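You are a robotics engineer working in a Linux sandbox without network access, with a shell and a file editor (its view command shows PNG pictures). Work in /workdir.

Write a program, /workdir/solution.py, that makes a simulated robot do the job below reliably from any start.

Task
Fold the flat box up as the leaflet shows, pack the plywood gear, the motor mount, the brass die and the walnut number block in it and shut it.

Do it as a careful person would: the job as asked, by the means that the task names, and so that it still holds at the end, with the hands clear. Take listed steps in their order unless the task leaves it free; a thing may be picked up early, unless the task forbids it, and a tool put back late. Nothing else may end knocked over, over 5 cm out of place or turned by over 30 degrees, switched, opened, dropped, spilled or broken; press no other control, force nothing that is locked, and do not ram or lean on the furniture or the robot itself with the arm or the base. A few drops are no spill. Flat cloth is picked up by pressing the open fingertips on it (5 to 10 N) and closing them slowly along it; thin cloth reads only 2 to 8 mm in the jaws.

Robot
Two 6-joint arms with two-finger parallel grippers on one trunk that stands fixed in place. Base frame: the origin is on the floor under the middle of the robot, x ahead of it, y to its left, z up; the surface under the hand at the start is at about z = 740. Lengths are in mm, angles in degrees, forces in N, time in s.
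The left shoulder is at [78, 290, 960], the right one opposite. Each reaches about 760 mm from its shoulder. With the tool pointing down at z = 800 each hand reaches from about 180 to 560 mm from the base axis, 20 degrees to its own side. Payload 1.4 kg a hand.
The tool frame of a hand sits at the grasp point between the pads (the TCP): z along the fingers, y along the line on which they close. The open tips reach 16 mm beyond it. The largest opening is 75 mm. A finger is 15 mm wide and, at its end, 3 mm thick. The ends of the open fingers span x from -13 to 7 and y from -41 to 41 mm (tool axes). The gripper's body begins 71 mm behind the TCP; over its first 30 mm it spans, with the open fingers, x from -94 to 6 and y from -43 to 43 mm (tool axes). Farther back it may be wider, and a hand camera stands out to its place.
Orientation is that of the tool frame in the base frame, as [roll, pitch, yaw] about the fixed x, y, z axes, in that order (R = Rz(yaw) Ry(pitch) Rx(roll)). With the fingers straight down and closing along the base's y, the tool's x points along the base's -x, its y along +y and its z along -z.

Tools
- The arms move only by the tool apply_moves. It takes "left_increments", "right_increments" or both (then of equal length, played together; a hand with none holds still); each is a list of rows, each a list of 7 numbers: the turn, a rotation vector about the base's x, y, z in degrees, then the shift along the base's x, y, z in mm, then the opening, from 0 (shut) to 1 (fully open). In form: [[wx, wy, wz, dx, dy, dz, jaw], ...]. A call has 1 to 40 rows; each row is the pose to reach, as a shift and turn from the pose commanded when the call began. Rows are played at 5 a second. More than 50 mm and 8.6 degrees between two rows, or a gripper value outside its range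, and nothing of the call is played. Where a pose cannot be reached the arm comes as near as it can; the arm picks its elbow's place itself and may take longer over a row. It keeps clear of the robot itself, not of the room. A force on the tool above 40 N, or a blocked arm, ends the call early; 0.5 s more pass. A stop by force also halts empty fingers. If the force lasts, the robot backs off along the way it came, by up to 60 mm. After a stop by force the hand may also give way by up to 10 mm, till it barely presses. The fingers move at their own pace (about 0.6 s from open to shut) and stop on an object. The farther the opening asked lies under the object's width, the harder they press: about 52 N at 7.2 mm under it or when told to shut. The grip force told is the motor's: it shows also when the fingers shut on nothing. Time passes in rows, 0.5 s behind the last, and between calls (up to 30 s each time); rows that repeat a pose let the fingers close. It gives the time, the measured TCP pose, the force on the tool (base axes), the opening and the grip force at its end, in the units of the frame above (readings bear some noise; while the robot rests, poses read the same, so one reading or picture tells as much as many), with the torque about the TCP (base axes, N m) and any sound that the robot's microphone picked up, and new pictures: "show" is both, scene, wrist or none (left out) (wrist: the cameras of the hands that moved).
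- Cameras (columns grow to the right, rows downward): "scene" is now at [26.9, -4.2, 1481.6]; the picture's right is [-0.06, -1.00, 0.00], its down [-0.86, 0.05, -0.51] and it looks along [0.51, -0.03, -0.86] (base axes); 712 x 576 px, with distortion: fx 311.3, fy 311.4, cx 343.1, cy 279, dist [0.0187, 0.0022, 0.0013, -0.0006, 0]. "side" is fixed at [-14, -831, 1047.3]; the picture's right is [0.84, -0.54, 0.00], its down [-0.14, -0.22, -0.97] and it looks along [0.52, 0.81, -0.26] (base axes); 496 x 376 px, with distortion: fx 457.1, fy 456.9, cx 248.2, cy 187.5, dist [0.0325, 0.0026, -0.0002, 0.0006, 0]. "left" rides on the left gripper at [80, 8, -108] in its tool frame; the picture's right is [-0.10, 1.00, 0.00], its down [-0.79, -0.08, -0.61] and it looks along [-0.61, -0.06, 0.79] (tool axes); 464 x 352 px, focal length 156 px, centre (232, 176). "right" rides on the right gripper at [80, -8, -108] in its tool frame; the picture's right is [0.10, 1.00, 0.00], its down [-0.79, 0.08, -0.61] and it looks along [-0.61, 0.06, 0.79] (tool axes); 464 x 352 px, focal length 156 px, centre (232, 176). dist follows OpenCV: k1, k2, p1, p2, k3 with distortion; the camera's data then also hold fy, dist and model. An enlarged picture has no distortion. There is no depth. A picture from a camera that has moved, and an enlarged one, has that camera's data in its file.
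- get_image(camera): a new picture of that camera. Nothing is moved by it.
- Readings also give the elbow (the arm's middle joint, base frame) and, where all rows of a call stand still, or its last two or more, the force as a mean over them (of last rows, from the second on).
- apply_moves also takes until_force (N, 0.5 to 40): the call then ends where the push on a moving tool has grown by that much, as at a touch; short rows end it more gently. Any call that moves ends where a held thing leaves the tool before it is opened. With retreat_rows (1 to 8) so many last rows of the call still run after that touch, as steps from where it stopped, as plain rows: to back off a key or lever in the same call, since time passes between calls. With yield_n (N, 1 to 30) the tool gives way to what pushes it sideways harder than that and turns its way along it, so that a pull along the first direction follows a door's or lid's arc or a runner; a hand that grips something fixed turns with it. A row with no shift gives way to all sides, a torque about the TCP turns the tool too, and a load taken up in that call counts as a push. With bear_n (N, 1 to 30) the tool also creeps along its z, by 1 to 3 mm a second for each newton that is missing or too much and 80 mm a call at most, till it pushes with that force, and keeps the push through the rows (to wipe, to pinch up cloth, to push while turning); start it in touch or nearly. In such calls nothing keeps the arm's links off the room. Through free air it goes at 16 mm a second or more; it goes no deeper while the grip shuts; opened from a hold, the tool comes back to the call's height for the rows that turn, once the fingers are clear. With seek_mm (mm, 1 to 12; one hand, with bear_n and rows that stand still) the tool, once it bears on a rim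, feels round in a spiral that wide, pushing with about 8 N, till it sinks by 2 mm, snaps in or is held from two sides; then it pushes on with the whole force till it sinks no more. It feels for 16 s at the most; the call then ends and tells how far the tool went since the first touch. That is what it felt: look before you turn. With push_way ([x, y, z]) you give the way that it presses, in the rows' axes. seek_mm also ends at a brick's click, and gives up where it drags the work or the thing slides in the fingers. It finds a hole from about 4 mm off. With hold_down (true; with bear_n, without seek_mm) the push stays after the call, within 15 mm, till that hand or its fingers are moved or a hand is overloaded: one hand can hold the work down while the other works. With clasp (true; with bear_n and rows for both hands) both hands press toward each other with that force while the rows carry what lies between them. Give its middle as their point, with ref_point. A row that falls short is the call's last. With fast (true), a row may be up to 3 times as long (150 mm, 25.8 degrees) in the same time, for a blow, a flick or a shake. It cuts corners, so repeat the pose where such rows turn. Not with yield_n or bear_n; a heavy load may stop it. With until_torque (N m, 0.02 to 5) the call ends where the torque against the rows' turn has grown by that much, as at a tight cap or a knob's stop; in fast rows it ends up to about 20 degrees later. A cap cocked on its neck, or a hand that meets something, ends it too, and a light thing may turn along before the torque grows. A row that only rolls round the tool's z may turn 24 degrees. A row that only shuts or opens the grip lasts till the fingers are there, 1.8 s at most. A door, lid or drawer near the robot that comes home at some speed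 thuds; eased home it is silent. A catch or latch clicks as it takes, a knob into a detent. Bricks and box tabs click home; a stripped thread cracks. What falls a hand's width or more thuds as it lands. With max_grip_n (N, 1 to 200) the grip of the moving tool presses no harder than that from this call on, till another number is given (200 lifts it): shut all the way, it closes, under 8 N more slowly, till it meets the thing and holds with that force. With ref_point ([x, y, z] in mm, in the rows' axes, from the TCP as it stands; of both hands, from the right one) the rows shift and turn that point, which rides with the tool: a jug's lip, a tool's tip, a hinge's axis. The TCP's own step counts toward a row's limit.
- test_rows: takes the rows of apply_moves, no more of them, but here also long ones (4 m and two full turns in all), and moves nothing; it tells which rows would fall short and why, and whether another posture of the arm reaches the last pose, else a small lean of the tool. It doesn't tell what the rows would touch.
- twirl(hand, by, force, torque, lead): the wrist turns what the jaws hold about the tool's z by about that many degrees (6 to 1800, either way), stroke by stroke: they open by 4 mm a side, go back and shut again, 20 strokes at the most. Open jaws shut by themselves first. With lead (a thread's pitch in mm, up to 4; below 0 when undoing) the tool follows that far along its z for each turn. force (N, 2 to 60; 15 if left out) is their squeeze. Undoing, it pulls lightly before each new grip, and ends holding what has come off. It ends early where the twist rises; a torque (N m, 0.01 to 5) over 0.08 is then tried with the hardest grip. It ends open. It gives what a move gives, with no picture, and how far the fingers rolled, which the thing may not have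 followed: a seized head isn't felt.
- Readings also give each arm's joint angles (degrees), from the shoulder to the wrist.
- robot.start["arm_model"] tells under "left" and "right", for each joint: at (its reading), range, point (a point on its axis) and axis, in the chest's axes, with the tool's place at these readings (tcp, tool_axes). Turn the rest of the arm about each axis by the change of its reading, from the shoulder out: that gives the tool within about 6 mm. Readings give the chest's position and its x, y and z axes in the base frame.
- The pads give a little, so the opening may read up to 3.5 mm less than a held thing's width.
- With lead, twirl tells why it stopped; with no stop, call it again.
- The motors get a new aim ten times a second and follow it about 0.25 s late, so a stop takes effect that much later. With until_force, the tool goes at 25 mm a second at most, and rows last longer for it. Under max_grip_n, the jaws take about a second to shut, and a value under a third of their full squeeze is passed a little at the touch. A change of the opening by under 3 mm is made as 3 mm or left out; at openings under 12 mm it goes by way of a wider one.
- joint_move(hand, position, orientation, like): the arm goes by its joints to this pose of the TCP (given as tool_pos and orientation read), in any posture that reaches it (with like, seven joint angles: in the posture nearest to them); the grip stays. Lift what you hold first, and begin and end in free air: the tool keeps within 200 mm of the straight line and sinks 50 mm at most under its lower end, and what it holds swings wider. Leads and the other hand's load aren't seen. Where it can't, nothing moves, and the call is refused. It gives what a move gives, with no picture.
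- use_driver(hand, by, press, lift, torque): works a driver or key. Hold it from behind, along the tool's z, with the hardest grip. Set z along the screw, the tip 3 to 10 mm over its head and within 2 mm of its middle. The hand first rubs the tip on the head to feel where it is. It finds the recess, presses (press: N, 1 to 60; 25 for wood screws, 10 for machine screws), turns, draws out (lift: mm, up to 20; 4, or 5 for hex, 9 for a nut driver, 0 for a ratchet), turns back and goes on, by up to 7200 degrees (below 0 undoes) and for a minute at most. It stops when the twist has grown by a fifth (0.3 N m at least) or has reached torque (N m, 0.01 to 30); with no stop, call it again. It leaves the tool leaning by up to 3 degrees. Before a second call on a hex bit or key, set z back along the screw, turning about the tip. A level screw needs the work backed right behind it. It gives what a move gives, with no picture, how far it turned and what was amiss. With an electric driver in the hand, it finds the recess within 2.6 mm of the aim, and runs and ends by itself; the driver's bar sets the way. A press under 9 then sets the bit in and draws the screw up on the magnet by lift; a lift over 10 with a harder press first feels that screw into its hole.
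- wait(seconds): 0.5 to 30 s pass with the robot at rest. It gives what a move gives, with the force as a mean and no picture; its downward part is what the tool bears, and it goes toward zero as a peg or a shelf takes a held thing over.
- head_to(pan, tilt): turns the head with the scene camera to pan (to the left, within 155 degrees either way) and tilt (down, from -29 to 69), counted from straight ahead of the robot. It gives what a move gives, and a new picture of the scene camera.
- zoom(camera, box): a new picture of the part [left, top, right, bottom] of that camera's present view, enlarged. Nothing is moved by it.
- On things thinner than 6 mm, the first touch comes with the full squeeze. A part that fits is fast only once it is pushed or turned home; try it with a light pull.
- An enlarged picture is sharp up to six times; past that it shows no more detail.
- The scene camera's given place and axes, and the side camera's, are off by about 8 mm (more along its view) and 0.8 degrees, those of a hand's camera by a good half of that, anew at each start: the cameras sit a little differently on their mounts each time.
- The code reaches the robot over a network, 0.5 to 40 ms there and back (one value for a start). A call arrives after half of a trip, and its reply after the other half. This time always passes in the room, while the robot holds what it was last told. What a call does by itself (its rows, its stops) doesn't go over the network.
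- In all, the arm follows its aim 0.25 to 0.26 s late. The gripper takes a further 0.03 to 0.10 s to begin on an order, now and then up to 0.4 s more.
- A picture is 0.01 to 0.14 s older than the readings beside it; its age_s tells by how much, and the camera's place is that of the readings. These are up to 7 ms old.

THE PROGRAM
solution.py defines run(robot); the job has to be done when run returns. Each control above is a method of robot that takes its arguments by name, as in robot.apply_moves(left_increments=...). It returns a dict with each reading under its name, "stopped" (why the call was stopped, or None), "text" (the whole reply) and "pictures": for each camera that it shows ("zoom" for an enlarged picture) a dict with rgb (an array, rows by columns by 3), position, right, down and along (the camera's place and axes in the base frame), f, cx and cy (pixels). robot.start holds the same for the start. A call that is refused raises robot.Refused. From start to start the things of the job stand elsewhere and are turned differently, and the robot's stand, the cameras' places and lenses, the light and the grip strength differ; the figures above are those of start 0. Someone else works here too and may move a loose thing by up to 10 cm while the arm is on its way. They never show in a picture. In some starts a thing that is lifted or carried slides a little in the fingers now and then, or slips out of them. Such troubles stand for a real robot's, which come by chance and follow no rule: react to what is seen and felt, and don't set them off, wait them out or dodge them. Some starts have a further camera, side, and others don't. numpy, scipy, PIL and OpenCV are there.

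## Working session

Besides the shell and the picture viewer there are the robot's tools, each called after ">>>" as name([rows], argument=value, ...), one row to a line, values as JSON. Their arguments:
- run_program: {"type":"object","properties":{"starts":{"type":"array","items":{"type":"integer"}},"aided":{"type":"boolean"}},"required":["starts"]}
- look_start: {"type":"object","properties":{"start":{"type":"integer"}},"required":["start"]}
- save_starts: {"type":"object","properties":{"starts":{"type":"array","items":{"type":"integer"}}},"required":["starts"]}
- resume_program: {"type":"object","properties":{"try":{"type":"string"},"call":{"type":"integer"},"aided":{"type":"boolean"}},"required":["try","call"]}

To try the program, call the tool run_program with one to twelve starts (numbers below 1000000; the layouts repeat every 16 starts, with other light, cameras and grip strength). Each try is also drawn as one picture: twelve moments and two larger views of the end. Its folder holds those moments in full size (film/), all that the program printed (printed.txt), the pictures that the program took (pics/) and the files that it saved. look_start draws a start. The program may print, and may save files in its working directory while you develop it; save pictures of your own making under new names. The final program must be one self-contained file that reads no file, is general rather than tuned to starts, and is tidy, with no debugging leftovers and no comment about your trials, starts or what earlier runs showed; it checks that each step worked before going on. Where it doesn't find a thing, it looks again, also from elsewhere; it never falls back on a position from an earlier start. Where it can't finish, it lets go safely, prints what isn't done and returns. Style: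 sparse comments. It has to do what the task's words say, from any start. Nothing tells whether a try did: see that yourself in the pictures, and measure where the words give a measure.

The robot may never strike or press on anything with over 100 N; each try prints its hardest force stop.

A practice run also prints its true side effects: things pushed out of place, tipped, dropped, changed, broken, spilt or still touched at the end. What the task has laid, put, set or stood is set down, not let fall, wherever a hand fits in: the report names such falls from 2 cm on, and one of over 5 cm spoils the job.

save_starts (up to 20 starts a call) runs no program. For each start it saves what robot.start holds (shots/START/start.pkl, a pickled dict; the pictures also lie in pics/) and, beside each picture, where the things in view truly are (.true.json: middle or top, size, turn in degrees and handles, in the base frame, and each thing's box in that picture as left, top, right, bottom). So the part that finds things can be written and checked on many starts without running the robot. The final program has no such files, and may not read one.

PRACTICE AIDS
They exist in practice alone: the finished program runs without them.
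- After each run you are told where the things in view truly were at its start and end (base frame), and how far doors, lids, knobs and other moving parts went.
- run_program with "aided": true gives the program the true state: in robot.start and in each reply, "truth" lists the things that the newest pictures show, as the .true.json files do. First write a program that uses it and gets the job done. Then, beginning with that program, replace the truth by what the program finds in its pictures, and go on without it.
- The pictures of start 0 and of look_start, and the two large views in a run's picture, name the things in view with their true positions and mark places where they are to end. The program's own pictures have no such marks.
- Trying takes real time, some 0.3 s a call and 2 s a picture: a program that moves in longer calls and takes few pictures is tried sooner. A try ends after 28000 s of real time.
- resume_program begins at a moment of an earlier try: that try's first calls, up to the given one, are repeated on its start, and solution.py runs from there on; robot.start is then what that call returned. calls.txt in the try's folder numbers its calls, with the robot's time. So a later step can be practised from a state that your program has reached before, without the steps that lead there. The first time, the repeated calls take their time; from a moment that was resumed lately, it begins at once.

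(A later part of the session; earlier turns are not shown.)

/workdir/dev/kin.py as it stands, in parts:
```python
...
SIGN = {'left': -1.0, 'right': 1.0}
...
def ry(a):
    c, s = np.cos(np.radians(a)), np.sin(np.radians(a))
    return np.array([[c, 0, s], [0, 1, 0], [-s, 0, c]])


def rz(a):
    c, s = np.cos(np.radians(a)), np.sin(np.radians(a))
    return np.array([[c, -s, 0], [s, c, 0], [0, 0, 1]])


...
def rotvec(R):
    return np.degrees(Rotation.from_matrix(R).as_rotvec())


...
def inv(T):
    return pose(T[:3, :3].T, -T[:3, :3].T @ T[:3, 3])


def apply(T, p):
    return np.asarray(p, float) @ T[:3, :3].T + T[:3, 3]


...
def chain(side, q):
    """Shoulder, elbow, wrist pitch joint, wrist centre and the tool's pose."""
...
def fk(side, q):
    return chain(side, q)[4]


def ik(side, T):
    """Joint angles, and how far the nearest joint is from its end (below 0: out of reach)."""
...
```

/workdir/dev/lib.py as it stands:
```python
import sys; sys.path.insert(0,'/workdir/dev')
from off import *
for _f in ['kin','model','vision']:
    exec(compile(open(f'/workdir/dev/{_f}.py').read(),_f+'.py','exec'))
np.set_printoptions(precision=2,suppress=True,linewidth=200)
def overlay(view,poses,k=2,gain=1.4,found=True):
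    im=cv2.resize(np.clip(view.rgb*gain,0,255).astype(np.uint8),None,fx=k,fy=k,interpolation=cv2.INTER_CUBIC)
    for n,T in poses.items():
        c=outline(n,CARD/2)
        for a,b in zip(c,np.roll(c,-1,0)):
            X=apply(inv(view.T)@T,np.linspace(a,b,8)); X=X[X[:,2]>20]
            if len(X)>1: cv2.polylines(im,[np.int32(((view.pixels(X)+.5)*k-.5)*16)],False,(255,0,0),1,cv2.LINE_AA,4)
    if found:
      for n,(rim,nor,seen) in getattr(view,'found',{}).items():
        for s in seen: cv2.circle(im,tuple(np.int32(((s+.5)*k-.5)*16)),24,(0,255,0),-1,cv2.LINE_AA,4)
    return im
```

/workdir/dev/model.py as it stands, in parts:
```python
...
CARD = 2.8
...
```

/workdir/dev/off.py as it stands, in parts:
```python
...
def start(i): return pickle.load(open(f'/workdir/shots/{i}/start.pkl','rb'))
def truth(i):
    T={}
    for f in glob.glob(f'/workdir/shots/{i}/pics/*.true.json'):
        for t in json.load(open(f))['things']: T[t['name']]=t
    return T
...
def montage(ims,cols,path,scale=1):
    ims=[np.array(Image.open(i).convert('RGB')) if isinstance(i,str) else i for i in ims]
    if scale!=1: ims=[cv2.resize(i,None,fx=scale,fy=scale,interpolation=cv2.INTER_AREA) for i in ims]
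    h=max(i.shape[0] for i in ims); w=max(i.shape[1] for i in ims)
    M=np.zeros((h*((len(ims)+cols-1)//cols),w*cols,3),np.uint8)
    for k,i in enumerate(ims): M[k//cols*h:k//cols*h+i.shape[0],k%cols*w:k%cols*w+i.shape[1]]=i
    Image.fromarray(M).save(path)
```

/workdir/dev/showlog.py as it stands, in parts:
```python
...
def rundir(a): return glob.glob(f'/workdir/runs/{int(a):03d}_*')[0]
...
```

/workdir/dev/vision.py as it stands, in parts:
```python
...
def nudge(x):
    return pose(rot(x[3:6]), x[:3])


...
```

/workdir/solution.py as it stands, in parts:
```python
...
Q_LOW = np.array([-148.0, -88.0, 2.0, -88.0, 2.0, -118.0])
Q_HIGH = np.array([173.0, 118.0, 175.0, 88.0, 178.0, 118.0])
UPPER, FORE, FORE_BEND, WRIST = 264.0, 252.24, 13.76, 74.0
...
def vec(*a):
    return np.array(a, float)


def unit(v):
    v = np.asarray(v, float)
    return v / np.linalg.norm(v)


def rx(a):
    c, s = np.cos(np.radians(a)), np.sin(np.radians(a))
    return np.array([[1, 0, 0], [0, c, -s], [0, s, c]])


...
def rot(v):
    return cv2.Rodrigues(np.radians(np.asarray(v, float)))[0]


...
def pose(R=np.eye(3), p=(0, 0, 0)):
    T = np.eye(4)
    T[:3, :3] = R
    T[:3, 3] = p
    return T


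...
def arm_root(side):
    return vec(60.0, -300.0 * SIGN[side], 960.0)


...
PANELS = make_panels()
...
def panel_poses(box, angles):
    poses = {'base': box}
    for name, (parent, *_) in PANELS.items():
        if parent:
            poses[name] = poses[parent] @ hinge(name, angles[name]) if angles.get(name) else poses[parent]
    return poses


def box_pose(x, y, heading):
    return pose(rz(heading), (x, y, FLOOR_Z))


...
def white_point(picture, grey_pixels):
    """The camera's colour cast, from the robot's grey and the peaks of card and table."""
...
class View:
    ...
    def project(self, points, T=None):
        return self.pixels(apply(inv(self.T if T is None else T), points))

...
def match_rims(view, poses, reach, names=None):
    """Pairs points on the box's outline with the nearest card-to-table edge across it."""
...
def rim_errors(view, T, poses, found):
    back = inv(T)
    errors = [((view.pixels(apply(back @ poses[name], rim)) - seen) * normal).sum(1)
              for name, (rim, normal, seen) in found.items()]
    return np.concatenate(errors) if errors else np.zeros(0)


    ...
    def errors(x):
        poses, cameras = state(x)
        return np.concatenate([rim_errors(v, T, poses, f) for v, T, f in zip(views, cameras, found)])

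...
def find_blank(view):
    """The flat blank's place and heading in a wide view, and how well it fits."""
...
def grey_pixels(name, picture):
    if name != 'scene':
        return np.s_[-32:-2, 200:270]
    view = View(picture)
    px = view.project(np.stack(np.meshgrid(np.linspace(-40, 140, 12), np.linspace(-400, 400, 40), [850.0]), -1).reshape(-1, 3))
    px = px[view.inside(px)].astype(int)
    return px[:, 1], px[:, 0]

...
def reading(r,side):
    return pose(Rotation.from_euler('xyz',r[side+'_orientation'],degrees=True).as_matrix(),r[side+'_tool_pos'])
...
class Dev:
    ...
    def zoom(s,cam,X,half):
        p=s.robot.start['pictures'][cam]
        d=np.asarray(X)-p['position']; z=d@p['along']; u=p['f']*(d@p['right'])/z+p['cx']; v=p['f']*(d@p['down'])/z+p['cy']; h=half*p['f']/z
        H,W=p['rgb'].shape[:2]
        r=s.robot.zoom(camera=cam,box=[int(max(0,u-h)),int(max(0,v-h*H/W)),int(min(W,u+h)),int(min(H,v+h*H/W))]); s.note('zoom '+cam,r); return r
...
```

```bash
cd /workdir/dev; cat > cal2.py <<'EOF'
exec(open('/workdir/dev/lib.py').read())
import pickle
out=pickle.load(open(f'/tmp/cal{sys.argv[1]}.pkl','rb'))
def gravity(side,q):
    S,E,P,W,T=chain(side,q); s=SIGN[side]
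    Z=rz(s*q[0]); A=Z@ry(q[1]+q[2]+q[3]); hand=apply(T,[-44,0,-110])
    ms=[((S+E)/2,1.2),((E+P)/2,1.0),((P+W)/2,0.45),(W,0.4),(hand,0.65)]
    J=[(S,Z[:,1],0),(E,Z[:,1],1),(P,Z[:,1],2),(W,s*A[:,0],4),(W,s*T[:3,2],4)]
    return np.array([0]+[sum(np.cross(c-p,[0,0,-9.81*m])@a for c,m in ms[k:])/1000 for p,a,k in J])
for side in SIGN:
    O=[o for o in out if o['side']==side]
    for o in O: o['g']=gravity(side,o['q']); o['dq']=o['q']-ik(side,o['cmd'])[0]
    for use in ['o','om','omg','omgb','omgd','omgbd']:
        def pred(x,o):
            q=o['q']+x[:6]+('g' in use)*x[12:18]*o['g']+('d' in use)*x[24:30]*np.tanh(o['dq']*3)
            return nudge(x[18:24]*('b' in use))@fk(side,q)@inv(fk(side,o['q']))@o['told']@nudge(x[6:12]*('m' in use))
        def diff(x,o):
            D=inv(o['T'])@pred(x,o); return np.r_[D[:3,3],rotvec(D[:3,:3])]
        sp=np.r_[[3]*6,3,3,3,.5,.5,.5,[1]*6,5,5,5,1,1,1,[.5]*6]
        r=least_squares(lambda x:np.r_[np.concatenate([diff(x,o)/[.7,.7,.7,.15,.15,.15] for o in O]),x/sp],np.zeros(30),loss='soft_l1')
        tipe=np.array([((pred(r.x,o)@inv(o['told'])@o['M'])-(o['T']@inv(o['told'])@o['M']))[:3,3] for o in O])
        print(side,use,'rms',np.sqrt((np.array([diff(r.x,o) for o in O])**2).mean(0)),'tip',np.sqrt((tipe**2).mean(0)))
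        if use in('om','omg','omgbd'): print('   ',r.x.reshape(5,6).round(2).tolist())
EOF
python3 cal2.py 5
```

```text
left o rms [1.09 2.27 1.92 0.28 0.28 0.18] tip [1.24 2.87 1.65]
left om rms [1.   2.32 1.8  0.28 0.27 0.16] tip [1.09 2.76 1.68]
    [[-1.52, 2.04, -1.07, 2.95, -0.67, 0.53], [-0.79, 0.59, 1.06, -0.29, -0.3, -0.17], [0.0, 0.0, 0.0, 0.0, 0.0, 0.0], [0.0, 0.0, 0.0, 0.0, 0.0, 0.0], [0.0, 0.0, 0.0, 0.0, 0.0, 0.0]]
left omg rms [1.11 2.13 1.83 0.26 0.26 0.16] tip [1.18 2.68 1.47]
    [[-1.55, 2.79, -0.02, 3.09, -0.88, 0.48], [-1.16, 0.71, 0.81, -0.19, -0.17, -0.06], [0.0, -0.07, -0.25, 0.14, 0.93, 0.0], [0.0, 0.0, 0.0, 0.0, 0.0, 0.0], [0.0, 0.0, 0.0, 0.0, 0.0, 0.0]]
left omgb rms [0.42 0.56 0.82 0.1  0.11 0.11] tip [0.55 0.86 0.59]
left omgd rms [0.98 1.89 1.74 0.13 0.23 0.15] tip [1.37 2.34 0.96]
left omgbd rms [0.37 0.35 0.32 0.08 0.07 0.1 ] tip [0.51 0.36 0.26]
    [[-1.33, -0.82, 1.21, 2.56, -1.03, 2.05], [-3.42, -1.22, 3.41, -0.04, -0.35, -0.11], [0.0, 0.09, -0.01, 0.6, 0.55, -0.0], [19.3, 3.61, -2.74, 0.1, -0.57, -1.08], [0.23, 0.13, 0.02, 0.06, 0.16, 0.12]]
right o rms [1.48 2.05 2.33 0.18 0.33 0.36] tip [1.72 2.04 2.24]
right om rms [1.4  1.98 1.44 0.18 0.32 0.36] tip [0.97 1.71 1.79]
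    [[-0.03, -0.84, 1.79, -1.81, -1.25, -0.25], [-0.71, 2.2, -4.62, 0.04, -0.04, -0.04], [0.0, 0.0, 0.0, 0.0, 0.0, 0.0], [0.0, 0.0, 0.0, 0.0, 0.0, 0.0], [0.0, 0.0, 0.0, 0.0, 0.0, 0.0]]
right omg rms [1.28 1.57 1.   0.19 0.26 0.27] tip [0.94 1.61 0.74]
    [[-0.05, -2.73, 2.23, -1.32, -1.27, -0.25], [-0.6, -0.4, -1.65, 0.1, -0.04, -0.04], [-0.0, 0.17, -0.16, 1.39, 2.1, 0.0], [0.0, 0.0, 0.0, 0.0, 0.0, 0.0], [0.0, 0.0, 0.0, 0.0, 0.0, 0.0]]
right omgb rms [1.03 1.05 0.55 0.12 0.23 0.18] tip [0.82 1.14 0.36]
right omgd rms [1.28 1.37 0.84 0.2  0.25 0.21] tip [0.78 1.32 0.82]
right omgbd rms [0.94 0.78 0.35 0.11 0.17 0.11] tip [0.47 0.72 0.35]
    [[-1.49, 0.47, -0.51, -1.18, -2.01, -0.67], [-0.58, 0.16, -2.88, 0.05, -0.15, -0.11], [-0.0, 0.07, 0.1, 0.87, 2.72, 0.0], [7.34, -0.99, 0.12, 0.06, -1.1, 0.9], [0.2, 0.07, -0.0, 0.01, 0.06, 0.08]]
```

```bash
cd /workdir/dev; cat > /tmp/t.py <<'EOF'
exec(open('/workdir/dev/cal2.py').read().split('for side in SIGN')[0])
for side in SIGN:
    O=[o for o in out if o['side']==side]
    g=np.array([gravity(side,o['q']) for o in O]); dq=np.array([o['q']-ik(side,o['cmd'])[0] for o in O]); qc=np.array([ik(side,o['cmd'])[0] for o in O])
    mv=np.diff(qc,axis=0)
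    print(side,g.mean(0),g.std(0))
    for j in range(6):
        k=np.abs(mv[:,j])>3.5; s=np.sign(mv[k,j]); t=g[1:][k,j]
        A=np.c_[-s,-s*np.abs(t),1+0*s,t]; c=np.linalg.solve(A.T@A+np.diag([0,.3,0,.3])+1e-6*np.eye(4),A.T@dq[1:][k,j])
        print(j,k.sum(),c,(A@c-dq[1:][k,j]).std().round(2))
    # wrench vs lag
    from showlog import rundir
    L=pickle.load(open(rundir(5)+'/log.pkl','rb')); tau=[];lag=[]
    for e in L[1:]:
        r=e['r']; q=np.delete(r[side+'_joint angles'],2); T=fk(side,q); J=[]
        for d in np.eye(6)*0.01:
            T2=fk(side,q+d); J.append(np.r_[(T2[:3,3]-T[:3,3])/1000,np.radians(rotvec(T2[:3,:3]@T[:3,:3].T))]/np.radians(0.01))
        tau.append(np.array(J)@np.r_[r[side+'_contact_force'],r[side+'_wrist_torque']]); lag.append(np.radians(q-ik(side,e['cmd'][side])[0]))
    tau=np.array(tau);lag=np.array(lag)
    print([ (np.polyfit(lag[:,j],tau[:,j],1)[0].round(1),np.corrcoef(lag[:,j],tau[:,j])[0,1].round(2)) for j in range(6)])
EOF
python3 /tmp/t.py 5
```

```text
left [ 0.    8.51  5.08  0.43  0.02 -0.  ] [0.   1.27 0.18 0.2  0.05 0.  ]
0 6 [ 0.08  0.   -0.05  0.  ] 0.15
1 6 [-0.34  0.2   0.18 -0.  ] 0.17
2 5 [ 0.22  0.21 -0.99  0.24] 0.12
3 6 [ 1.32 -0.02  0.03  0.07] 0.02
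4 6 [ 0.66  0.05 -0.03  0.  ] 0.11
5 6 [ 0.48  0.   -0.48  0.  ] 0.13
[(np.float64(18.9), np.float64(0.27)), (np.float64(-8.3), np.float64(-0.5)), (np.float64(46.7), np.float64(0.92)), (np.float64(-10.6), np.float64(-0.33)), (np.float64(-0.4), np.float64(-0.04)), (np.float64(2.6), np.float64(0.53))]
right [ 0.   8.2  4.8  0.2 -0.   0. ] [0.  1.9 0.2 0.3 0.1 0. ]
0 19 [ 0.4  0.  -0.   0. ] 0.12
1 23 [ 0.3  0.1  0.3 -0. ] 0.16
2 22 [-0.4  0.3  0.7 -0.1] 0.28
3 21 [ 1.   0.2 -0.   0.2] 0.2
4 21 [0.9 0.2 0.  0.4] 0.14
5 22 [ 0.8  0.  -0.   0. ] 0.2
[(np.float64(7.1), np.float64(0.25)), (np.float64(-11.1), np.float64(-0.68)), (np.float64(56.6), np.float64(0.95)), (np.float64(-39.8), np.float64(-0.85)), (np.float64(3.2), np.float64(0.42)), (np.float64(0.7), np.float64(0.09))]
```

```bash
cd /workdir/dev; cat > belief.py <<'EOF'


CREASES = [name for name in PANELS if name != 'base']
OTHER = {'left': 'right', 'right': 'left'}
CAMERA_IN_TOOL = {'left': pose(rz(95.6) @ rx(-37.8), (80, 8, -108)),
                  'right': pose(rz(84.4) @ rx(-37.8), (80, -8, -108))}
# Joint zeros, camera mount, sag per N m, arm mount, play in the gears.
ARM_SPREAD = np.r_[[2.0] * 6, [3.0] * 3, [0.4] * 3, 0.1, 0.15, 0.6, 1.0, [3.0] * 3, [0.5] * 3, [0.12] * 6]
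ARM_MEAN = np.r_[np.zeros(12), 0.08, 0.08, 0.7, 1.0, np.zeros(6), [0.08] * 6]


def joint_loads(side, q):
    """Gravity's torque on each joint, roughly, less that of an ordinary posture."""
    shoulder, elbow, pitch, wrist, T = chain(side, q)
    Z = rz(SIGN[side] * q[0])
    across, bend = Z[:, 1], SIGN[side] * (Z @ ry(q[1] + q[2] + q[3]))[:, 0]
    masses = vec(1.2, 1.0, 0.45, 0.4, 0.65) * 0.00981
    centres = np.array([(shoulder + elbow) / 2, (elbow + pitch) / 2, (pitch + wrist) / 2, wrist,
                        wrist + 56 * T[:3, 2]])

    def torque(point, axis, first):
        arm = masses[first:] @ (centres[first:] - point)
        return arm[0] * axis[1] - arm[1] * axis[0]

    return vec(0, torque(shoulder, across, 0) - 8, torque(elbow, across, 1) - 5, torque(pitch, across, 2),
               torque(wrist, bend, 4), 0)


def true_tool(side, errors, q, lag=np.zeros(6)):
    sag = np.r_[0, errors[12:16], 0] * joint_loads(side, q)
    q = q + errors[:6] + sag + errors[22:28] * np.tanh(3 * lag)
    root = pose(p=arm_root(side))
    return root @ nudge(errors[16:22]) @ inv(root) @ fk(side, q)


class Belief:
    """One Gaussian over the errors of arms and cameras, the box's place and its creases."""
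    parts = {'left': slice(0, 28), 'right': slice(28, 56), 'scene': slice(56, 62), 'box': slice(62, 65),
             'creases': slice(65, 65 + len(CREASES))}

    def __init__(self, box):
        self.x = np.r_[ARM_MEAN, ARM_MEAN, np.zeros(6), box, np.zeros(len(CREASES))]
        self.P = np.diag(np.r_[ARM_SPREAD, ARM_SPREAD, 5, 5, 9, 0.7, 0.7, 0.7, 30, 30, 5,
                               np.full(len(CREASES), 0.02)] ** 2)

    def __getitem__(self, name):
        if name in CREASES:
            return self.x[65 + CREASES.index(name)]
        return self.x[self.parts[name]]

    def box(self):
        return box_pose(*self['box'])

    def angles(self):
        return dict(zip(CREASES, self['creases']))

    def panels(self):
        return panel_poses(self.box(), self.angles())

    def spread(self, name):
        i = 65 + CREASES.index(name)
        return np.sqrt(self.P[i, i])

    def expect(self, name, angle, spread):
        i = 65 + CREASES.index(name)
        self.x[i] = angle
        self.P[i, :] = self.P[:, i] = 0
        self.P[i, i] = spread ** 2

    def loosen(self, shift, turn):
        self.P[62:65, 62:65] += np.diag(vec(shift, shift, turn) ** 2)

    def camera(self, view, errors):
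        if view.name == 'scene':
            return view.told @ nudge(errors)
        return true_tool(view.name, errors, view.q, view.lag) @ CAMERA_IN_TOOL[view.name] @ nudge(errors[6:12])

    def observe(self, view, reaches=(10, 6, 4, 3)):
        """Updates the belief with the box's outline in a picture. Gives the count of points that fit."""
        own = np.arange(len(self.x))[self.parts[view.name]]
        loose = [i for i in range(62, len(self.x)) if self.P[i, i] > 0.05 ** 2]
        n = len(self.x)
        jitter = vec(0.5, 0.5, 0.4, 0.1, 0.1, 0.1) * (0.3 if view.name == 'scene' else 1)
        prior = np.zeros((n + 6, n + 6))
        prior[:n, :n], prior[n:, n:] = np.linalg.inv(self.P), np.diag(jitter ** -2)
        x0 = np.r_[self.x, np.zeros(6)]
        x = x0.copy()
        poses_at = lambda x: panel_poses(box_pose(*x[62:65]), dict(zip(CREASES, x[65:n])))
        for reach in reaches:
            mount = self.camera(view, x[own])
            view.T, poses = mount @ nudge(x[n:]), poses_at(x)
            found = match_rims(view, poses, reach)
            e = rim_errors(view, view.T, poses, found)
            J = np.zeros((len(e), n + 6))
            for k, d in enumerate(np.eye(6) * 0.01):
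                J[:, n + k] = (rim_errors(view, view.T @ nudge(d), poses, found) - e) / 0.01
            for i, d in zip(own, np.eye(len(own)) * 0.01):
                D = inv(mount) @ self.camera(view, x[own] + d)
                J[:, i] = J[:, n:] @ np.r_[D[:3, 3], np.degrees([D[2, 1], D[0, 2], D[1, 0]])] / 0.01
            for i in loose:
                J[:, i] = (rim_errors(view, view.T, poses_at(x + np.eye(n + 6)[i] * 0.01), found) - e) / 0.01
            step = np.zeros(n + 6)
            for scale in np.geomspace(reach, max(reach / 3.5, 0.8), 6):
                w = 0.4 / max(reach / 3.5, 0.8) ** 2 / (1 + ((e + J @ step) / scale) ** 2) ** 2
                H = J.T @ (J * w[:, None]) + prior
                step = -np.linalg.solve(H, J.T @ (w * e) + prior @ (x - x0))
            x += step
        view.T, view.found = self.camera(view, x[own]) @ nudge(x[n:]), found
        view.surprise = (x - x0) @ prior @ (x - x0)
        self.x, self.P = x[:n], np.linalg.inv(H)[:n, :n]
        return int((np.abs(e + J @ step) < 1).sum())
EOF
cat > motion.py <<'EOF'


class Trouble(Exception):
    pass


def blend(A, B, t):
    return pose(rot(rotvec(B[:3, :3] @ A[:3, :3].T) * t) @ A[:3, :3], A[:3, 3] * (1 - t) + B[:3, 3] * t)


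def strides(A, B, mm, degrees):
    return max(np.linalg.norm(B[:3, 3] - A[:3, 3]) / mm, np.linalg.norm(rotvec(B[:3, :3] @ A[:3, :3].T)) / degrees)


def line(A, B, mm=30.0, degrees=6.0):
    n = max(1, int(np.ceil(strides(A, B, mm, degrees))))
    return [blend(A, B, (i + 1) / n) for i in range(n)]


def shifted(T, d):
    return pose(T[:3, :3], T[:3, 3] + d)


class Arm:
    """Keeps the commanded pose and learns how far each joint trails it through friction."""

    def __init__(self, side, belief, reading):
        self.side, self.belief = side, belief
        self.read(reading)
        self.command = pose(Rotation.from_euler('xyz', reading[side + '_orientation'], degrees=True).as_matrix(),
                            reading[side + '_tool_pos'])
        self.aim, self.way, self.jaw = self.q.copy(), np.zeros(6), 1.0
        self.weights = np.array([np.diag([2.0, 60.0, 4.0])] * 6)
        self.sums = np.array([W @ (band, slope, 0) for W, band, slope in
                              zip(self.weights, (0.3, 1.3, 1.1, 1.1, 0.8, 0.7), (0, 0.12, 0.2, 0, 0, 0))])

    def read(self, reading):
        self.q = np.delete(np.array(reading[self.side + '_joint angles'], float), 2)
        self.width = reading[self.side + '_gripper_width']

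    def lag(self):
        return self.q - ik(self.side, self.command)[0]

    def features(self, q, way):
        return np.c_[-way, -way * joint_loads(self.side, q), np.ones(6)]

    def expected_lag(self, q, way):
        return (self.features(q, way) * np.linalg.solve(self.weights, self.sums[..., None])[..., 0]).sum(1)

    def learn(self, moved):
        for j, (f, lag) in enumerate(zip(self.features(self.q, self.way), self.lag())):
            if moved[j]:
                self.weights[j] += 4 * np.outer(f, f)
                self.sums[j] += 4 * f * lag

    def tool(self):
        return true_tool(self.side, self.belief[self.side], self.q, self.lag())

    def aimed(self):
        return true_tool(self.side, self.belief[self.side], self.aim, -self.way)

    def joints(self, T, way=np.zeros(6)):
        q = ik(self.side, T)[0]
        for _ in range(3):
            q = ik(self.side, T @ inv(true_tool(self.side, self.belief[self.side], q, -way)) @ fk(self.side, q))[0]
        return q

    def commands(self, path):
        """For each true pose, the joint angles to command so that the arm gets there despite friction."""
        commands, self.run = [], np.zeros(6)
        for T in path:
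            change = self.joints(T, self.way) - self.aim
            way = np.where(np.abs(change) > 0.08, np.sign(change), self.way)
            self.run = np.where(way == self.way, self.run, 0) + np.abs(change)
            self.way, self.aim = way, self.joints(T, way)
            q = np.clip(self.aim - self.expected_lag(self.aim, way), Q_LOW + 1.5, Q_HIGH - 1.5)
            q[2] = max(q[2], FORE_BEND + 3)
            commands.append(fk(self.side, q))
        return commands


class Rig:
    """The robot, with poses given and told as they truly are."""

    def __init__(self, robot):
        self.robot = robot
        self.white = {name: white_point(robot.start['pictures'][name], grey_pixels(name, robot.start['pictures'][name]))
                      for name in ('scene', 'left', 'right')}
        self.belief = Belief(np.zeros(3))
        self.arms = {side: Arm(side, self.belief, robot.start) for side in SIGN}
        self.reply = robot.start

    def view(self, name, picture):
        view = View(picture, self.white[name])
        view.name = name
        if name in SIGN:
            view.q, view.lag = self.arms[name].q, self.arms[name].lag()
        view.T = self.belief.camera(view, self.belief[name])
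        return view

    def picture(self, name):
        return self.view(name, self.robot.get_image(camera=name)['pictures'][name])

    def zoomed(self, name, box):
        return self.view(name, self.robot.zoom(camera=name, box=[int(b) for b in box])['pictures']['zoom'])

    def play(self, paths, jaws=None, free=False, **options):
        """Runs true tool poses, five a second. A jaw is one opening or one for each pose."""
        count = max(len(path) for path in paths.values())
        padded = lambda items: list(items) + [items[-1]] * (count - len(items))
        steps = {}
        for side, path in paths.items():
            arm = self.arms[side]
            openings = padded(np.atleast_1d((jaws or {}).get(side, arm.jaw)))
            steps[side] = [(arm.command, arm.jaw)] + list(zip(arm.commands(padded(path)), openings))
        rows = {side: [] for side in paths}
        for i in range(count):
            n = max(1, int(np.ceil(max(strides(s[i][0], s[i + 1][0], 48, 8.3) for s in steps.values()))))
            for side, s in steps.items():
                rows[side] += [(blend(s[i][0], s[i + 1][0], (k + 1) / n), s[i + 1][1]) for k in range(n)]
        while rows:
            self.send({side: r[:40] for side, r in rows.items()}, options)
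            rows = {side: r[40:] for side, r in rows.items() if r[40:]}
        if free:
            for side in paths:
                self.arms[side].learn(self.arms[side].run > 2.5)

    def send(self, rows, options):
        arguments = {}
        for side, items in rows.items():
            arm = self.arms[side]
            R, p = arm.command[:3, :3], arm.command[:3, 3]
            arguments[side + '_increments'] = [np.r_[rotvec(T[:3, :3] @ R.T), T[:3, 3] - p, jaw].tolist() for T, jaw in items]
        self.reply = self.robot.apply_moves(**arguments, **options)
        for side, items in rows.items():
            self.arms[side].command, self.arms[side].jaw = items[-1]
        for arm in self.arms.values():
            arm.read(self.reply)
        if self.reply['stopped'] or 'out of reach' in self.reply['text']:
            raise Trouble('a move was cut short: %s' % self.reply['stopped'])

    def settle(self, side, T, tolerance=1.0, tries=2):
        arm = self.arms[side]
        for _ in range(tries):
            if strides(arm.tool(), T, tolerance, 2.0) < 1:
                break
            arm.aim = arm.q.copy()
            self.play({side: [T, T]})

    def joint_line(self, side, T, degrees=4.5):
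        arm = self.arms[side]
        a, b = arm.aim, arm.joints(T)
        n = int(np.abs((b - a) * (1.2, 1.2, 1, 1, 1, 0.6)).max() / degrees) + 1
        return [true_tool(side, self.belief[side], a + (b - a) * (i + 1) / n) for i in range(n)]
EOF
cat > hooks.py <<'EOF'


import pickle, os
from PIL import Image
np.set_printoptions(precision=1, suppress=True, linewidth=200)
_OUT = open('log.txt', 'w')
_T0 = time.time()
SHORT = {'right side': 'side+', 'left side': 'side-', 'right front ear': 'front_ear+', 'left front ear': 'front_ear-',
         'right back ear': 'back_ear+', 'left back ear': 'back_ear-', 'front wall': 'front', 'wall top': 'top',
         'inner wall': 'inner', 'back wall': 'back', 'lid': 'lid', 'lid flap': 'flap', 'right lid wing': 'wing+',
         'left lid wing': 'wing-'}


def log(*a):
    print(*a, file=_OUT, flush=True)


class Spy:
    def __init__(self, robot, calls=0):
        self._r, self.start, self.Refused, self.calls, self.t = robot, robot.start, robot.Refused, calls, 0
        self.truth = {}
        self.take(robot.start)

    def take(self, r):
        self.t = r.get('t') or self.t
        self.fresh = {t['name']: t for t in r.get('truth', [])}
        self.truth.update(self.fresh)
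        for l in r['text'].split('\n'):
            if not l.startswith(('t:', 'left_', 'right_', 'chest', 'head', 'taken')) and 'joints allow' not in l and 'times;' not in l:
                log('   >>', self.calls, l[:300])

    def __getattr__(self, name):
        def call(**k):
            self.calls += 1
            r = getattr(self._r, name)(**k)
            self.take(r)
            return r
        return call

    def state(self):
        b = self.fresh.get('flat box')
        s = f"box {b['centre']} {b['yaw'] - 90} tilt {b['tilt']} " if b else ''
        return s + ' '.join(f"{SHORT[n[9:]]}={t['now']:.0f}" for n, t in self.fresh.items() if n[9:] in SHORT and t['now'])


def save(rig, tag):
    robot, rig.robot = rig.robot, None
    reply, rig.reply = rig.reply, None
    pickle.dump(_state(rig), open(f'state_{robot.calls}.pkl', 'wb'))
    rig.robot, rig.reply = robot, reply
    log(f'== {tag}: call {robot.calls} t {robot.t} wall {time.time() - _T0:.0f}')


def _state(o):
    if type(o).__name__ in globals() and hasattr(o, '__dict__') and type(o).__module__ == Spy.__module__:
        return ('obj', type(o).__name__, id(o), {k: _state(v) for k, v in o.__dict__.items()})
    if isinstance(o, dict):
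        return {k: _state(v) for k, v in o.items()}
    return o


def _unstate(o, seen):
    if isinstance(o, tuple) and len(o) == 4 and isinstance(o[0], str) and o[0] == 'obj':
        if o[2] not in seen:
            seen[o[2]] = object.__new__(globals()[o[1]])
            seen[o[2]].__dict__.update({k: _unstate(v, seen) for k, v in o[3].items()})
        return seen[o[2]]
    if isinstance(o, dict):
        return {k: _unstate(v, seen) for k, v in o.items()}
    return o


def restore(robot):
    import base64, zlib
    rig = _unstate(pickle.loads(zlib.decompress(base64.b64decode(SAVED))), {})
    rig.robot, rig.reply = Spy(robot, SAVED_CALL), robot.start
    return rig


_SHOTS = [0]


def snap(rig, tag, point=(0, 0, 30), half=170, cams=('side', 'scene')):
    """Development close-ups of a point given in the box's frame."""
    X = apply(rig.belief.box(), point)
    for cam in cams:
        if cam in SIGN:
            p = rig.robot.get_image(camera=cam)['pictures'][cam]
        else:
            if cam not in rig.robot.start['pictures']:
                rig.robot.start['pictures'][cam] = rig.robot.get_image(camera=cam)['pictures'][cam]
            v = View(rig.robot.start['pictures'][cam])
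            c = v.project(X); h = half * v.f[0] / apply(inv(v.T), X)[2]; k = v.size[1] / v.size[0]
            box = [max(0, c[0] - h), max(0, c[1] - h * k), min(v.size[0], c[0] + h), min(v.size[1], c[1] + h * k)]
            p = rig.robot.zoom(camera=cam, box=[int(b) for b in box])['pictures']['zoom']
        im = cv2.resize(p['rgb'], (464, 360), interpolation=cv2.INTER_AREA)
        im = np.clip(im * (125.0 / im.mean()), 0, 255).astype(np.uint8)
        cv2.putText(im, tag, (4, 18), 0, 0.6, (255, 255, 0), 2)
        _SHOTS[0] += 1
        Image.fromarray(im).save(f'snap_{_SHOTS[0]:03d}.jpg', quality=90)
        log(f'   [{_SHOTS[0]}] {tag} {cam}:', rig.robot.state())


def where(rig, side, tag=''):
    arm = rig.arms[side]; B = inv(rig.belief.box())
    T, A = B @ arm.tool(), B @ arm.aimed()
    log(f'   {tag} {side} tip {apply(T, (0, 0, 16))} aim {apply(A, (0, 0, 16))} rot {rotvec(T[:3, :3] @ A[:3, :3].T)} lag {arm.lag()} '
        f'F {B[:3, :3] @ rig.reply[side + "_contact_force"]} w {arm.width}')
EOF
cat > build.py <<'EOF'
import sys,glob,base64,zlib,os
# usage: build.py main.py [run call]
os.chdir('/workdir/dev')
mods=open('modules.txt').read().split()
src=''.join(open(m+'.py').read() for m in mods)+open('hooks.py').read()
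if len(sys.argv)>2:
    d=glob.glob(f'/workdir/runs/{int(sys.argv[2]):03d}_*')[0]
    src+=f"\nSAVED_CALL={int(sys.argv[3])}\nSAVED={base64.b64encode(zlib.compress(open(f'{d}/state_{sys.argv[3]}.pkl','rb').read()))!r}\n"
src+='\n\n'+open(sys.argv[1]).read()
src+='''
_run=run
def run(robot):
    try: _run(robot)
    except Exception:
        import traceback; log(traceback.format_exc()[-1500:]); print('exception')
'''
compile(src,'s','exec'); open('/workdir/solution.py','w').write(src)
EOF
echo "kin model vision belief motion" > modules.txt
sed -i "s/for _f in \['kin','model','vision'\]:/for _f in open('\/workdir\/dev\/modules.txt').read().split():/" lib.py
cat > see.py <<'EOF'
import sys,glob
from off import *
# usage: see.py run [first last cols]
d=sorted(glob.glob('/workdir/runs/*'))[-1] if sys.argv[1]=='last' else glob.glob(f'/workdir/runs/{int(sys.argv[1]):03d}_*')[0]
f=sorted(glob.glob(d+'/snap_*.jpg'))
if len(sys.argv)>3: f=f[int(sys.argv[2])-1:int(sys.argv[3])]
else: print(d); print(open(d+'/log.txt').read())
if f: montage(f[:16],min(4,len(f)),'/tmp/a.png',1 if len(f)<=8 else 0.8)
EOF
cat > e3.py <<'EOF'
DOWN=ry(180)
def tip_pose(R,p): return pose(R,np.asarray(p,float)-R@vec(0,0,16))
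def run(robot):
    robot=Spy(robot); rig=Rig(robot); bel=rig.belief
    v=rig.view('scene',robot.start['pictures']['scene'])
    bel.x[62:65]=find_blank(v)[0]
    log(bel.observe(v),bel['box'])
    for side in SIGN: log(bel.observe(rig.view(side,robot.start['pictures'][side]),(24,14,8,4,3)),bel['box'])
    rng=np.random.default_rng(2)
    park={'left':pose(DOWN,[300,330,950]),'right':pose(rz(-40)@DOWN,[270,-390,960])}
    for side in ('right','left'):
        rig.play({OTHER[side]:rig.joint_line(OTHER[side],park[OTHER[side]])},free=True)
        if side=='left': log('scene',bel.observe(rig.picture('scene')))
        P=[]; B=bel.box()
        while len(P)<10:
            p=apply(B,[rng.uniform(-20,160),rng.uniform(-60,130),rng.uniform(60,150)])
            if p[0]<290: continue
            az=np.degrees(np.arctan2(*(p-arm_root(side))[1::-1]))
            R=rz(az)@ry(rng.uniform(-35,15))@rx(rng.uniform(-25,25))@rz(rng.uniform(-90,90))@DOWN
            T=pose(R,p); q,m=ik(side,T)
            if m<8 or q[2]<35: continue
            pts=apply(T,[[90,0,-118],[-95,0,-50],[-44,0,-166]])
            if pts[:,0].min()<215 or apply(inv(B),pts)[:,1].min()<-110: continue
            if np.dot(unit(B[:3,3]-apply(T,[80,0,-108])),R@[-.61,0,.79])<0.75: continue
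            P.append((q[5],T))
        P.sort(key=lambda a:a[0]); P=P[::2]+P[1::2][::-1]
        for _,T in P:
            rig.play({side:rig.joint_line(side,T)+[T]},free=True)
            a=rig.arms[side]; before=a.tool(); v=rig.picture(side); n=bel.observe(v,(16,8,4,3))
            log(side,'track',before[:3,3]-T[:3,3],'corr',a.tool()[:3,3]-before[:3,3],n,round(v.surprise),bel['box'])
    for side in SIGN: log(side,bel[side].round(2).tolist())
    save(rig,'calibrated')
EOF
python3 build.py e3.py
```

```text
(no output)
```

>>> run_program(starts=[14], aided=true)

```text
start 14: the program ran to its end; ended at 70 s after 43 calls; force stops 0; side effects: none; picture: runs/006_start14/film.png
truly, at the start (base frame, mm): flat box middle [325.0, -154.0, 741.0], turned 123.0 degrees; plywood gear middle [702.0, 155.0, 749.0], turned 101.0 degrees; flat box inside top [324.0, -155.0, 743.0], turned 123.0 degrees; motor mount middle [558.0, -33.0, 748.0], turned 109.0 degrees; brass die middle [504.0, 60.0, 748.0], turned 18.0 degrees; walnut number block middle [713.0, -9.0, 749.0], turned 27.0 degrees; flat box right side middle [264.0, -60.0, 741.0], turned to -0.0 degrees (shut 90.0, open 0.0); flat box back wall middle [236.0, -213.0, 741.0], turned to -0.0 degrees (shut 90.0, open 0.0); flat box front wall middle [415.0, -96.0, 741.0], turned to -0.0 degrees (shut 90.0, open 0.0); flat box right back ear middle [175.0, -119.0, 741.0], turned to 0.0 degrees (shut 90.0, open 0.0); flat box right front ear middle [354.0, -2.0, 741.0], turned to -0.0 degrees (shut 90.0, open 0.0); flat box left side middle [387.0, -248.0, 741.0], turned to 0.0 degrees (shut 90.0, open 0.0); flat box wall top middle [439.0, -80.0, 741.0], turned to -0.0 degrees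 (shut 90.0, open 0.0); flat box inner wall middle [463.0, -64.0, 741.0], turned to -0.0 degrees (shut 90.0, open 0.0); flat box left back ear middle [297.0, -306.0, 741.0], turned to 0.0 degrees (shut 90.0, open 0.0); flat box left front ear middle [477.0, -189.0, 741.0], turned to -0.0 degrees (shut 90.0, open 0.0)
truly, at the end (base frame, mm): flat box middle [325.0, -154.0, 741.0], turned 123.0 degrees; plywood gear middle [702.0, 155.0, 749.0], turned 101.0 degrees; flat box inside top [324.0, -155.0, 743.0], turned 123.0 degrees; motor mount middle [558.0, -33.0, 748.0], turned 109.0 degrees; brass die middle [504.0, 60.0, 748.0], turned 18.0 degrees; walnut number block middle [713.0, -9.0, 749.0], turned 27.0 degrees; flat box front wall middle [415.0, -96.0, 741.0], turned to -0.0 degrees (shut 90.0, open 0.0); flat box wall top middle [439.0, -80.0, 741.0], turned to -0.0 degrees (shut 90.0, open 0.0); flat box inner wall middle [463.0, -64.0, 741.0], turned to -0.0 degrees (shut 90.0, open 0.0); flat box left front ear middle [477.0, -189.0, 741.0], turned to -0.0 degrees (shut 90.0, open 0.0); flat box left side middle [387.0, -248.0, 741.0], turned to 0.0 degrees (shut 90.0, open 0.0); flat box right front ear middle [354.0, -2.0, 741.0], turned to -0.0 degrees (shut 90.0, open 0.0); flat box right side middle [264.0, -60.0, 741.0], turned to -0.0 degrees (shut 90.0, open 0.0); flat box back wall middle [236.0, -213.0, 741.0], turned to -0.0 degrees (shut 90.0, open 0.0); flat box left lid wing middle [203.0, -356.0, 741.0], turned to 0.0 degrees (shut 90.0, open 0.0); flat box left back ear middle [297.0, -306.0, 741.0], turned to 0.0 degrees (shut 90.0, open 0.0)
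truly, parts that move: flat box right side turns from 90 (shut) to 0 (open) degrees: -0 at the start, -0 to -0 on the way, -0 at the end; flat box back wall turns from 90 (shut) to 0 (open) degrees: -0 at the start, -0 to -0 on the way, -0 at the end; flat box front wall turns from 90 (shut) to 0 (open) degrees: -0 at the start, -0 to -0 on the way, -0 at the end; flat box right back ear turns from 90 (shut) to 0 (open) degrees: 0 at the start, 0 to 0 on the way, 0 at the end; flat box right front ear turns from 90 (shut) to 0 (open) degrees: -0 at the start, -0 to -0 on the way, -0 at the end; flat box left side turns from 90 (shut) to 0 (open) degrees: 0 at the start, 0 to 0 on the way, 0 at the end; flat box wall top turns from 90 (shut) to 0 (open) degrees: -0 at the start, -0 to -0 on the way, -0 at the end; flat box inner wall turns from 90 (shut) to 0 (open) degrees: -0 at the start, -0 to -0 on the way, -0 at the end
```

```bash
cd /workdir/dev; python3 see.py last; tail -3 ../runs/006*/calls.txt | cut -c1-200
```

```text
/workdir/runs/006_start14
112 [ 322.6 -146.4   32.7]
81 [ 326.3 -149.8   32.7]
134 [ 327.8 -149.2   32.8]
right track [-0.8 -2.2 -3.5] corr [0.4 2.3 2.1] 125 3 [ 324.7 -152.7   32.7]
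right track [-0.7 -1.1 -1.2] corr [ 1.6 -0.6  0.8] 64 1 [ 326.  -154.7   32.9]
right track [ 0.8 -5.4 -1.6] corr [-1.1  1.2  0.8] 87 2 [ 324.5 -154.7   32.7]
right track [-1.  -0.6 -1.5] corr [-0.4 -1.3 -0.1] 82 0 [ 324.3 -155.3   32.8]
right track [ 0.9 -0.4  0.9] corr [ 0.3  0.  -0.1] 96 0 [ 324.7 -155.2   32.8]
right track [-3.5 -1.4 -2.7] corr [-0.2 -0.3 -0.1] 96 1 [ 324.4 -155.5   32.8]
right track [-1.6 -2.4 -1.5] corr [-0.7 -0.1 -1. ] 110 2 [ 323.9 -156.2   32.7]
right track [-1.   2.6 -1.2] corr [ 0.4 -0.2  0.5] 88 1 [ 324.3 -156.2   32.8]
right track [-0.9  1.1 -0.3] corr [ 0.1  0.2 -0.1] 95 2 [ 324.5 -155.9   32.8]
right track [-1.6  1.7 -0.6] corr [-0.4 -0.3  0. ] 69 2 [ 324.2 -155.9   32.8]
scene 151
left track [-8.2 -3.3 -5.3] corr [-6.4 -7.1 -1.8] 108 5 [ 325.8 -156.3   32.5]
left track [-1.9  2.  -5.3] corr [-1.3 -2.9 -1.6] 103 6 [ 326.5 -156.2   32.4]
left track [-2.  -5.8  7. ] corr [ 0.1  1.7 -0.9] 108 2 [ 326.2 -155.7   32.4]
left track [-0.6  3.4 -0.6] corr [-1.3 -0.6  1.9] 126 7 [ 325.9 -154.9   32.5]
left track [ 2.2 -1.2  1.1] corr [1.6 0.9 0.5] 131 3 [ 326.  -155.1   32.5]
left track [-0.5  1.3 -1.3] corr [ 1.3  0.5 -0.6] 121 4 [ 326.4 -155.2   32.4]
left track [-1.5  0.4 -1. ] corr [-0.   0.3  0.1] 108 1 [ 326.4 -155.    32.4]
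left track [-1.2  0.6  0.2] corr [ 0.5 -0.6 -0.2] 148 1 [ 326.5 -154.9   32.4]
left track [-0.1 -1.7 -2. ] corr [ 1.1 -0.4 -0.2] 109 3 [ 326.8 -155.3   32.3]
left track [-0.4 -0.9 -0.8] corr [0.5 0.4 0.3] 131 5 [ 327.2 -155.8   32.2]
left [0.99, 0.33, 0.66, -2.65, 1.82, 0.29, -5.63, 0.83, -2.77, 0.58, 0.02, 0.26, 0.08, 0.01, 0.71, 0.8, -2.89, -2.17, -1.29, -0.12, -1.25, -0.07, 0.2, 0.1, 0.06, 0.07, 0.19, 0.05]
right [-0.41, 0.13, 0.89, -0.43, 1.27, 0.85, -2.18, -2.54, 0.05, 0.18, -0.2, 0.0, 0.06, 0.08, 0.48, 1.01, 1.63, 3.04, -0.99, 0.01, -0.71, -0.03, 0.17, 0.1, 0.05, 0.11, 0.15, 0.15]
== calibrated: call 43 t 70.3 wall 97

41 67.4 s get_image
42 70.3 s apply_moves
43 70.3 s get_image
```

```bash
cd /workdir/dev; cat > ex.py <<'EOF'
DOWN=ry(180)
def tip_pose(R,p): return pose(R,np.asarray(p,float)-R@vec(0,0,16))
EOF
cat ex.py - > e4.py <<'EOF'
def run(robot):
    rig=restore(robot); bel=rig.belief; L,Rt=rig.arms['left'],rig.arms['right']
    B=bel.box()
    RL=rz(180)@DOWN; RH=rz(-10)@rx(15)@DOWN
    hold=vec(-10,-50,CARD/2)
    rig.play({'left':rig.joint_line('left',B@tip_pose(RL,(0,147,60)))},jaws={'left':0},free=True)
    rig.play({'right':rig.joint_line('right',B@tip_pose(RH,hold+(0,0,60)))},jaws={'right':0},free=True)
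    for s in SIGN: log(bel.observe(rig.picture(s)))
    B=bel.box()
    rig.play({'right':line(Rt.aimed(),B@tip_pose(RH,hold+(0,0,10)),15),'left':line(L.aimed(),B@tip_pose(RL,(0,145,10)),15)})
    where(rig,'right','hover');where(rig,'left','hover')
    for z in (0,-4,-8,-12):
        rig.play({'right':[B@tip_pose(RH,hold+(0,0,z))]*2}); where(rig,'right','press')
    for z in (2,-1.4,-3.5):
        rig.play({'left':[B@tip_pose(RL,(0,145,z))]*2}); where(rig,'left','down')
    save(rig,'down')
    for v in (140,137,134):
        rig.play({'left':[B@tip_pose(RL,(0,v,-3.5))]*2}); where(rig,'left','in')
    snap(rig,'in',(0,120,10),80,('scene',))
    def arc(a,r): return B@tip_pose(RL,(0,86.5+r*np.cos(np.radians(a))+3,r*np.sin(np.radians(a))-2))
    prev=0
    for a in (15,30,60,90,130):
        rig.play({'left':[arc(b,np.interp(b,[0,45,90],[45,45,38])) for b in np.arange(prev+5,a+1,5)]}); where(rig,'left',f'arc {a}'); prev=a
        snap(rig,f'arc {a}',(0,100,20),110,('scene',))
    rig.play({'left':line(L.aimed(),shifted(L.aimed(),(0,0,70)),15)})
    snap(rig,'off',(0,100,20),200,('scene',))
    rig.robot.wait(seconds=10)
    snap(rig,'off 10s',(0,100,20),200,('scene',))
    save(rig,'side+')
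EOF
python3 build.py e4.py 6 43
```

```text
(no output)
```

>>> resume_program(try="006_start14", call=43, aided=true)

```text
start 14: the program ran to its end; ended at 78 s after 5 calls; force stops 0; side effects: none; picture: runs/007_start14/film.png
truly, at the start (base frame, mm): flat box middle [325.0, -154.0, 741.0], turned 123.0 degrees; plywood gear middle [702.0, 155.0, 749.0], turned 101.0 degrees; flat box inside top [324.0, -155.0, 743.0], turned 123.0 degrees; motor mount middle [558.0, -33.0, 748.0], turned 109.0 degrees; brass die middle [504.0, 60.0, 748.0], turned 18.0 degrees; walnut number block middle [713.0, -9.0, 749.0], turned 27.0 degrees; flat box right side middle [264.0, -60.0, 741.0], turned to -0.0 degrees (shut 90.0, open 0.0); flat box back wall middle [236.0, -213.0, 741.0], turned to -0.0 degrees (shut 90.0, open 0.0); flat box front wall middle [415.0, -96.0, 741.0], turned to -0.0 degrees (shut 90.0, open 0.0); flat box right back ear middle [175.0, -119.0, 741.0], turned to 0.0 degrees (shut 90.0, open 0.0); flat box right front ear middle [354.0, -2.0, 741.0], turned to -0.0 degrees (shut 90.0, open 0.0); flat box left side middle [387.0, -248.0, 741.0], turned to 0.0 degrees (shut 90.0, open 0.0); flat box wall top middle [439.0, -80.0, 741.0], turned to -0.0 degrees (shut 90.0, open 0.0); flat box inner wall middle [463.0, -64.0, 741.0], turned to -0.0 degrees (shut 90.0, open 0.0); flat box left back ear middle [297.0, -306.0, 741.0], turned to 0.0 degrees (shut 90.0, open 0.0); flat box left front ear middle [477.0, -189.0, 741.0], turned to -0.0 degrees (shut 90.0, open 0.0)
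truly, at the end (base frame, mm): flat box middle [325.0, -154.0, 741.0], turned 123.0 degrees; plywood gear middle [702.0, 155.0, 749.0], turned 101.0 degrees; flat box inside top [324.0, -155.0, 743.0], turned 123.0 degrees; motor mount middle [558.0, -33.0, 748.0], turned 109.0 degrees; brass die middle [504.0, 60.0, 748.0], turned 18.0 degrees; walnut number block middle [713.0, -9.0, 749.0], turned 27.0 degrees; flat box right side middle [264.0, -60.0, 741.0], turned to -0.0 degrees (shut 90.0, open 0.0); flat box left side middle [387.0, -248.0, 741.0], turned to 0.0 degrees (shut 90.0, open 0.0); flat box back wall middle [236.0, -213.0, 741.0], turned to -0.0 degrees (shut 90.0, open 0.0); flat box left back ear middle [297.0, -306.0, 741.0], turned to 0.0 degrees (shut 90.0, open 0.0); flat box right back ear middle [175.0, -119.0, 741.0], turned to 0.0 degrees (shut 90.0, open 0.0); flat box right front ear middle [354.0, -2.0, 741.0], turned to -0.0 degrees (shut 90.0, open 0.0); flat box front wall middle [415.0, -96.0, 741.0], turned to -0.0 degrees (shut 90.0, open 0.0); flat box left front ear middle [477.0, -189.0, 741.0], turned to -0.0 degrees (shut 90.0, open 0.0); flat box wall top middle [439.0, -80.0, 741.0], turned to -0.0 degrees (shut 90.0, open 0.0); flat box inner wall middle [463.0, -64.0, 741.0], turned to -0.0 degrees (shut 90.0, open 0.0)
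truly, parts that move: flat box right side turns from 90 (shut) to 0 (open) degrees: -0 at the start, -0 to -0 on the way, -0 at the end; flat box back wall turns from 90 (shut) to 0 (open) degrees: -0 at the start, -0 to -0 on the way, -0 at the end; flat box front wall turns from 90 (shut) to 0 (open) degrees: -0 at the start, -0 to -0 on the way, -0 at the end; flat box right back ear turns from 90 (shut) to 0 (open) degrees: 0 at the start, 0 to 0 on the way, 0 at the end; flat box right front ear turns from 90 (shut) to 0 (open) degrees: -0 at the start, -0 to -0 on the way, -0 at the end; flat box left side turns from 90 (shut) to 0 (open) degrees: 0 at the start, 0 to 0 on the way, 0 at the end; flat box wall top turns from 90 (shut) to 0 (open) degrees: -0 at the start, -0 to -0 on the way, -0 at the end; flat box inner wall turns from 90 (shut) to 0 (open) degrees: -0 at the start, -0 to -0 on the way, -0 at the end
exception
```

```bash
cd /workdir/dev; python3 see.py last
```

```text
/workdir/runs/007_start14
73
84
   >> 48 left hand out of reach, approached as far as the arm can: row 1 (row 1: the arm would meet the robot's body; short by 11.0 mm and 1.0 degrees)
Traceback (most recent call last):
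  File "solution.py", line 781, in run
    try: _run(robot)
         ~~~~^^^^^^^
  File "solution.py", line 758, in run
    rig.play({'right':line(Rt.aimed(),B@tip_pose(RH,hold+(0,0,10)),15),'left':line(L.aimed(),B@tip_pose(RL,(0,145,10)),15)})
    ~~~~~~~~^^^^^^^^^^^^^^^^^^^^^^^^^^^^^^^^^^^^^^^^^^^^^^^^^^^^^^^^^^^^^^^^^^^^^^^^^^^^^^^^^^^^^^^^^^^^^^^^^^^^^^^^^^^^^^^^
  File "solution.py", line 601, in play
    self.send({side: r[:40] for side, r in rows.items()}, options)
    ~~~~~~~~~^^^^^^^^^^^^^^^^^^^^^^^^^^^^^^^^^^^^^^^^^^^^^^^^^^^^^
  File "solution.py", line 619, in send
    raise Trouble('a move was cut short: %s' % self.reply['stopped'])
<run_path>.Trouble: a move was cut short: None
```

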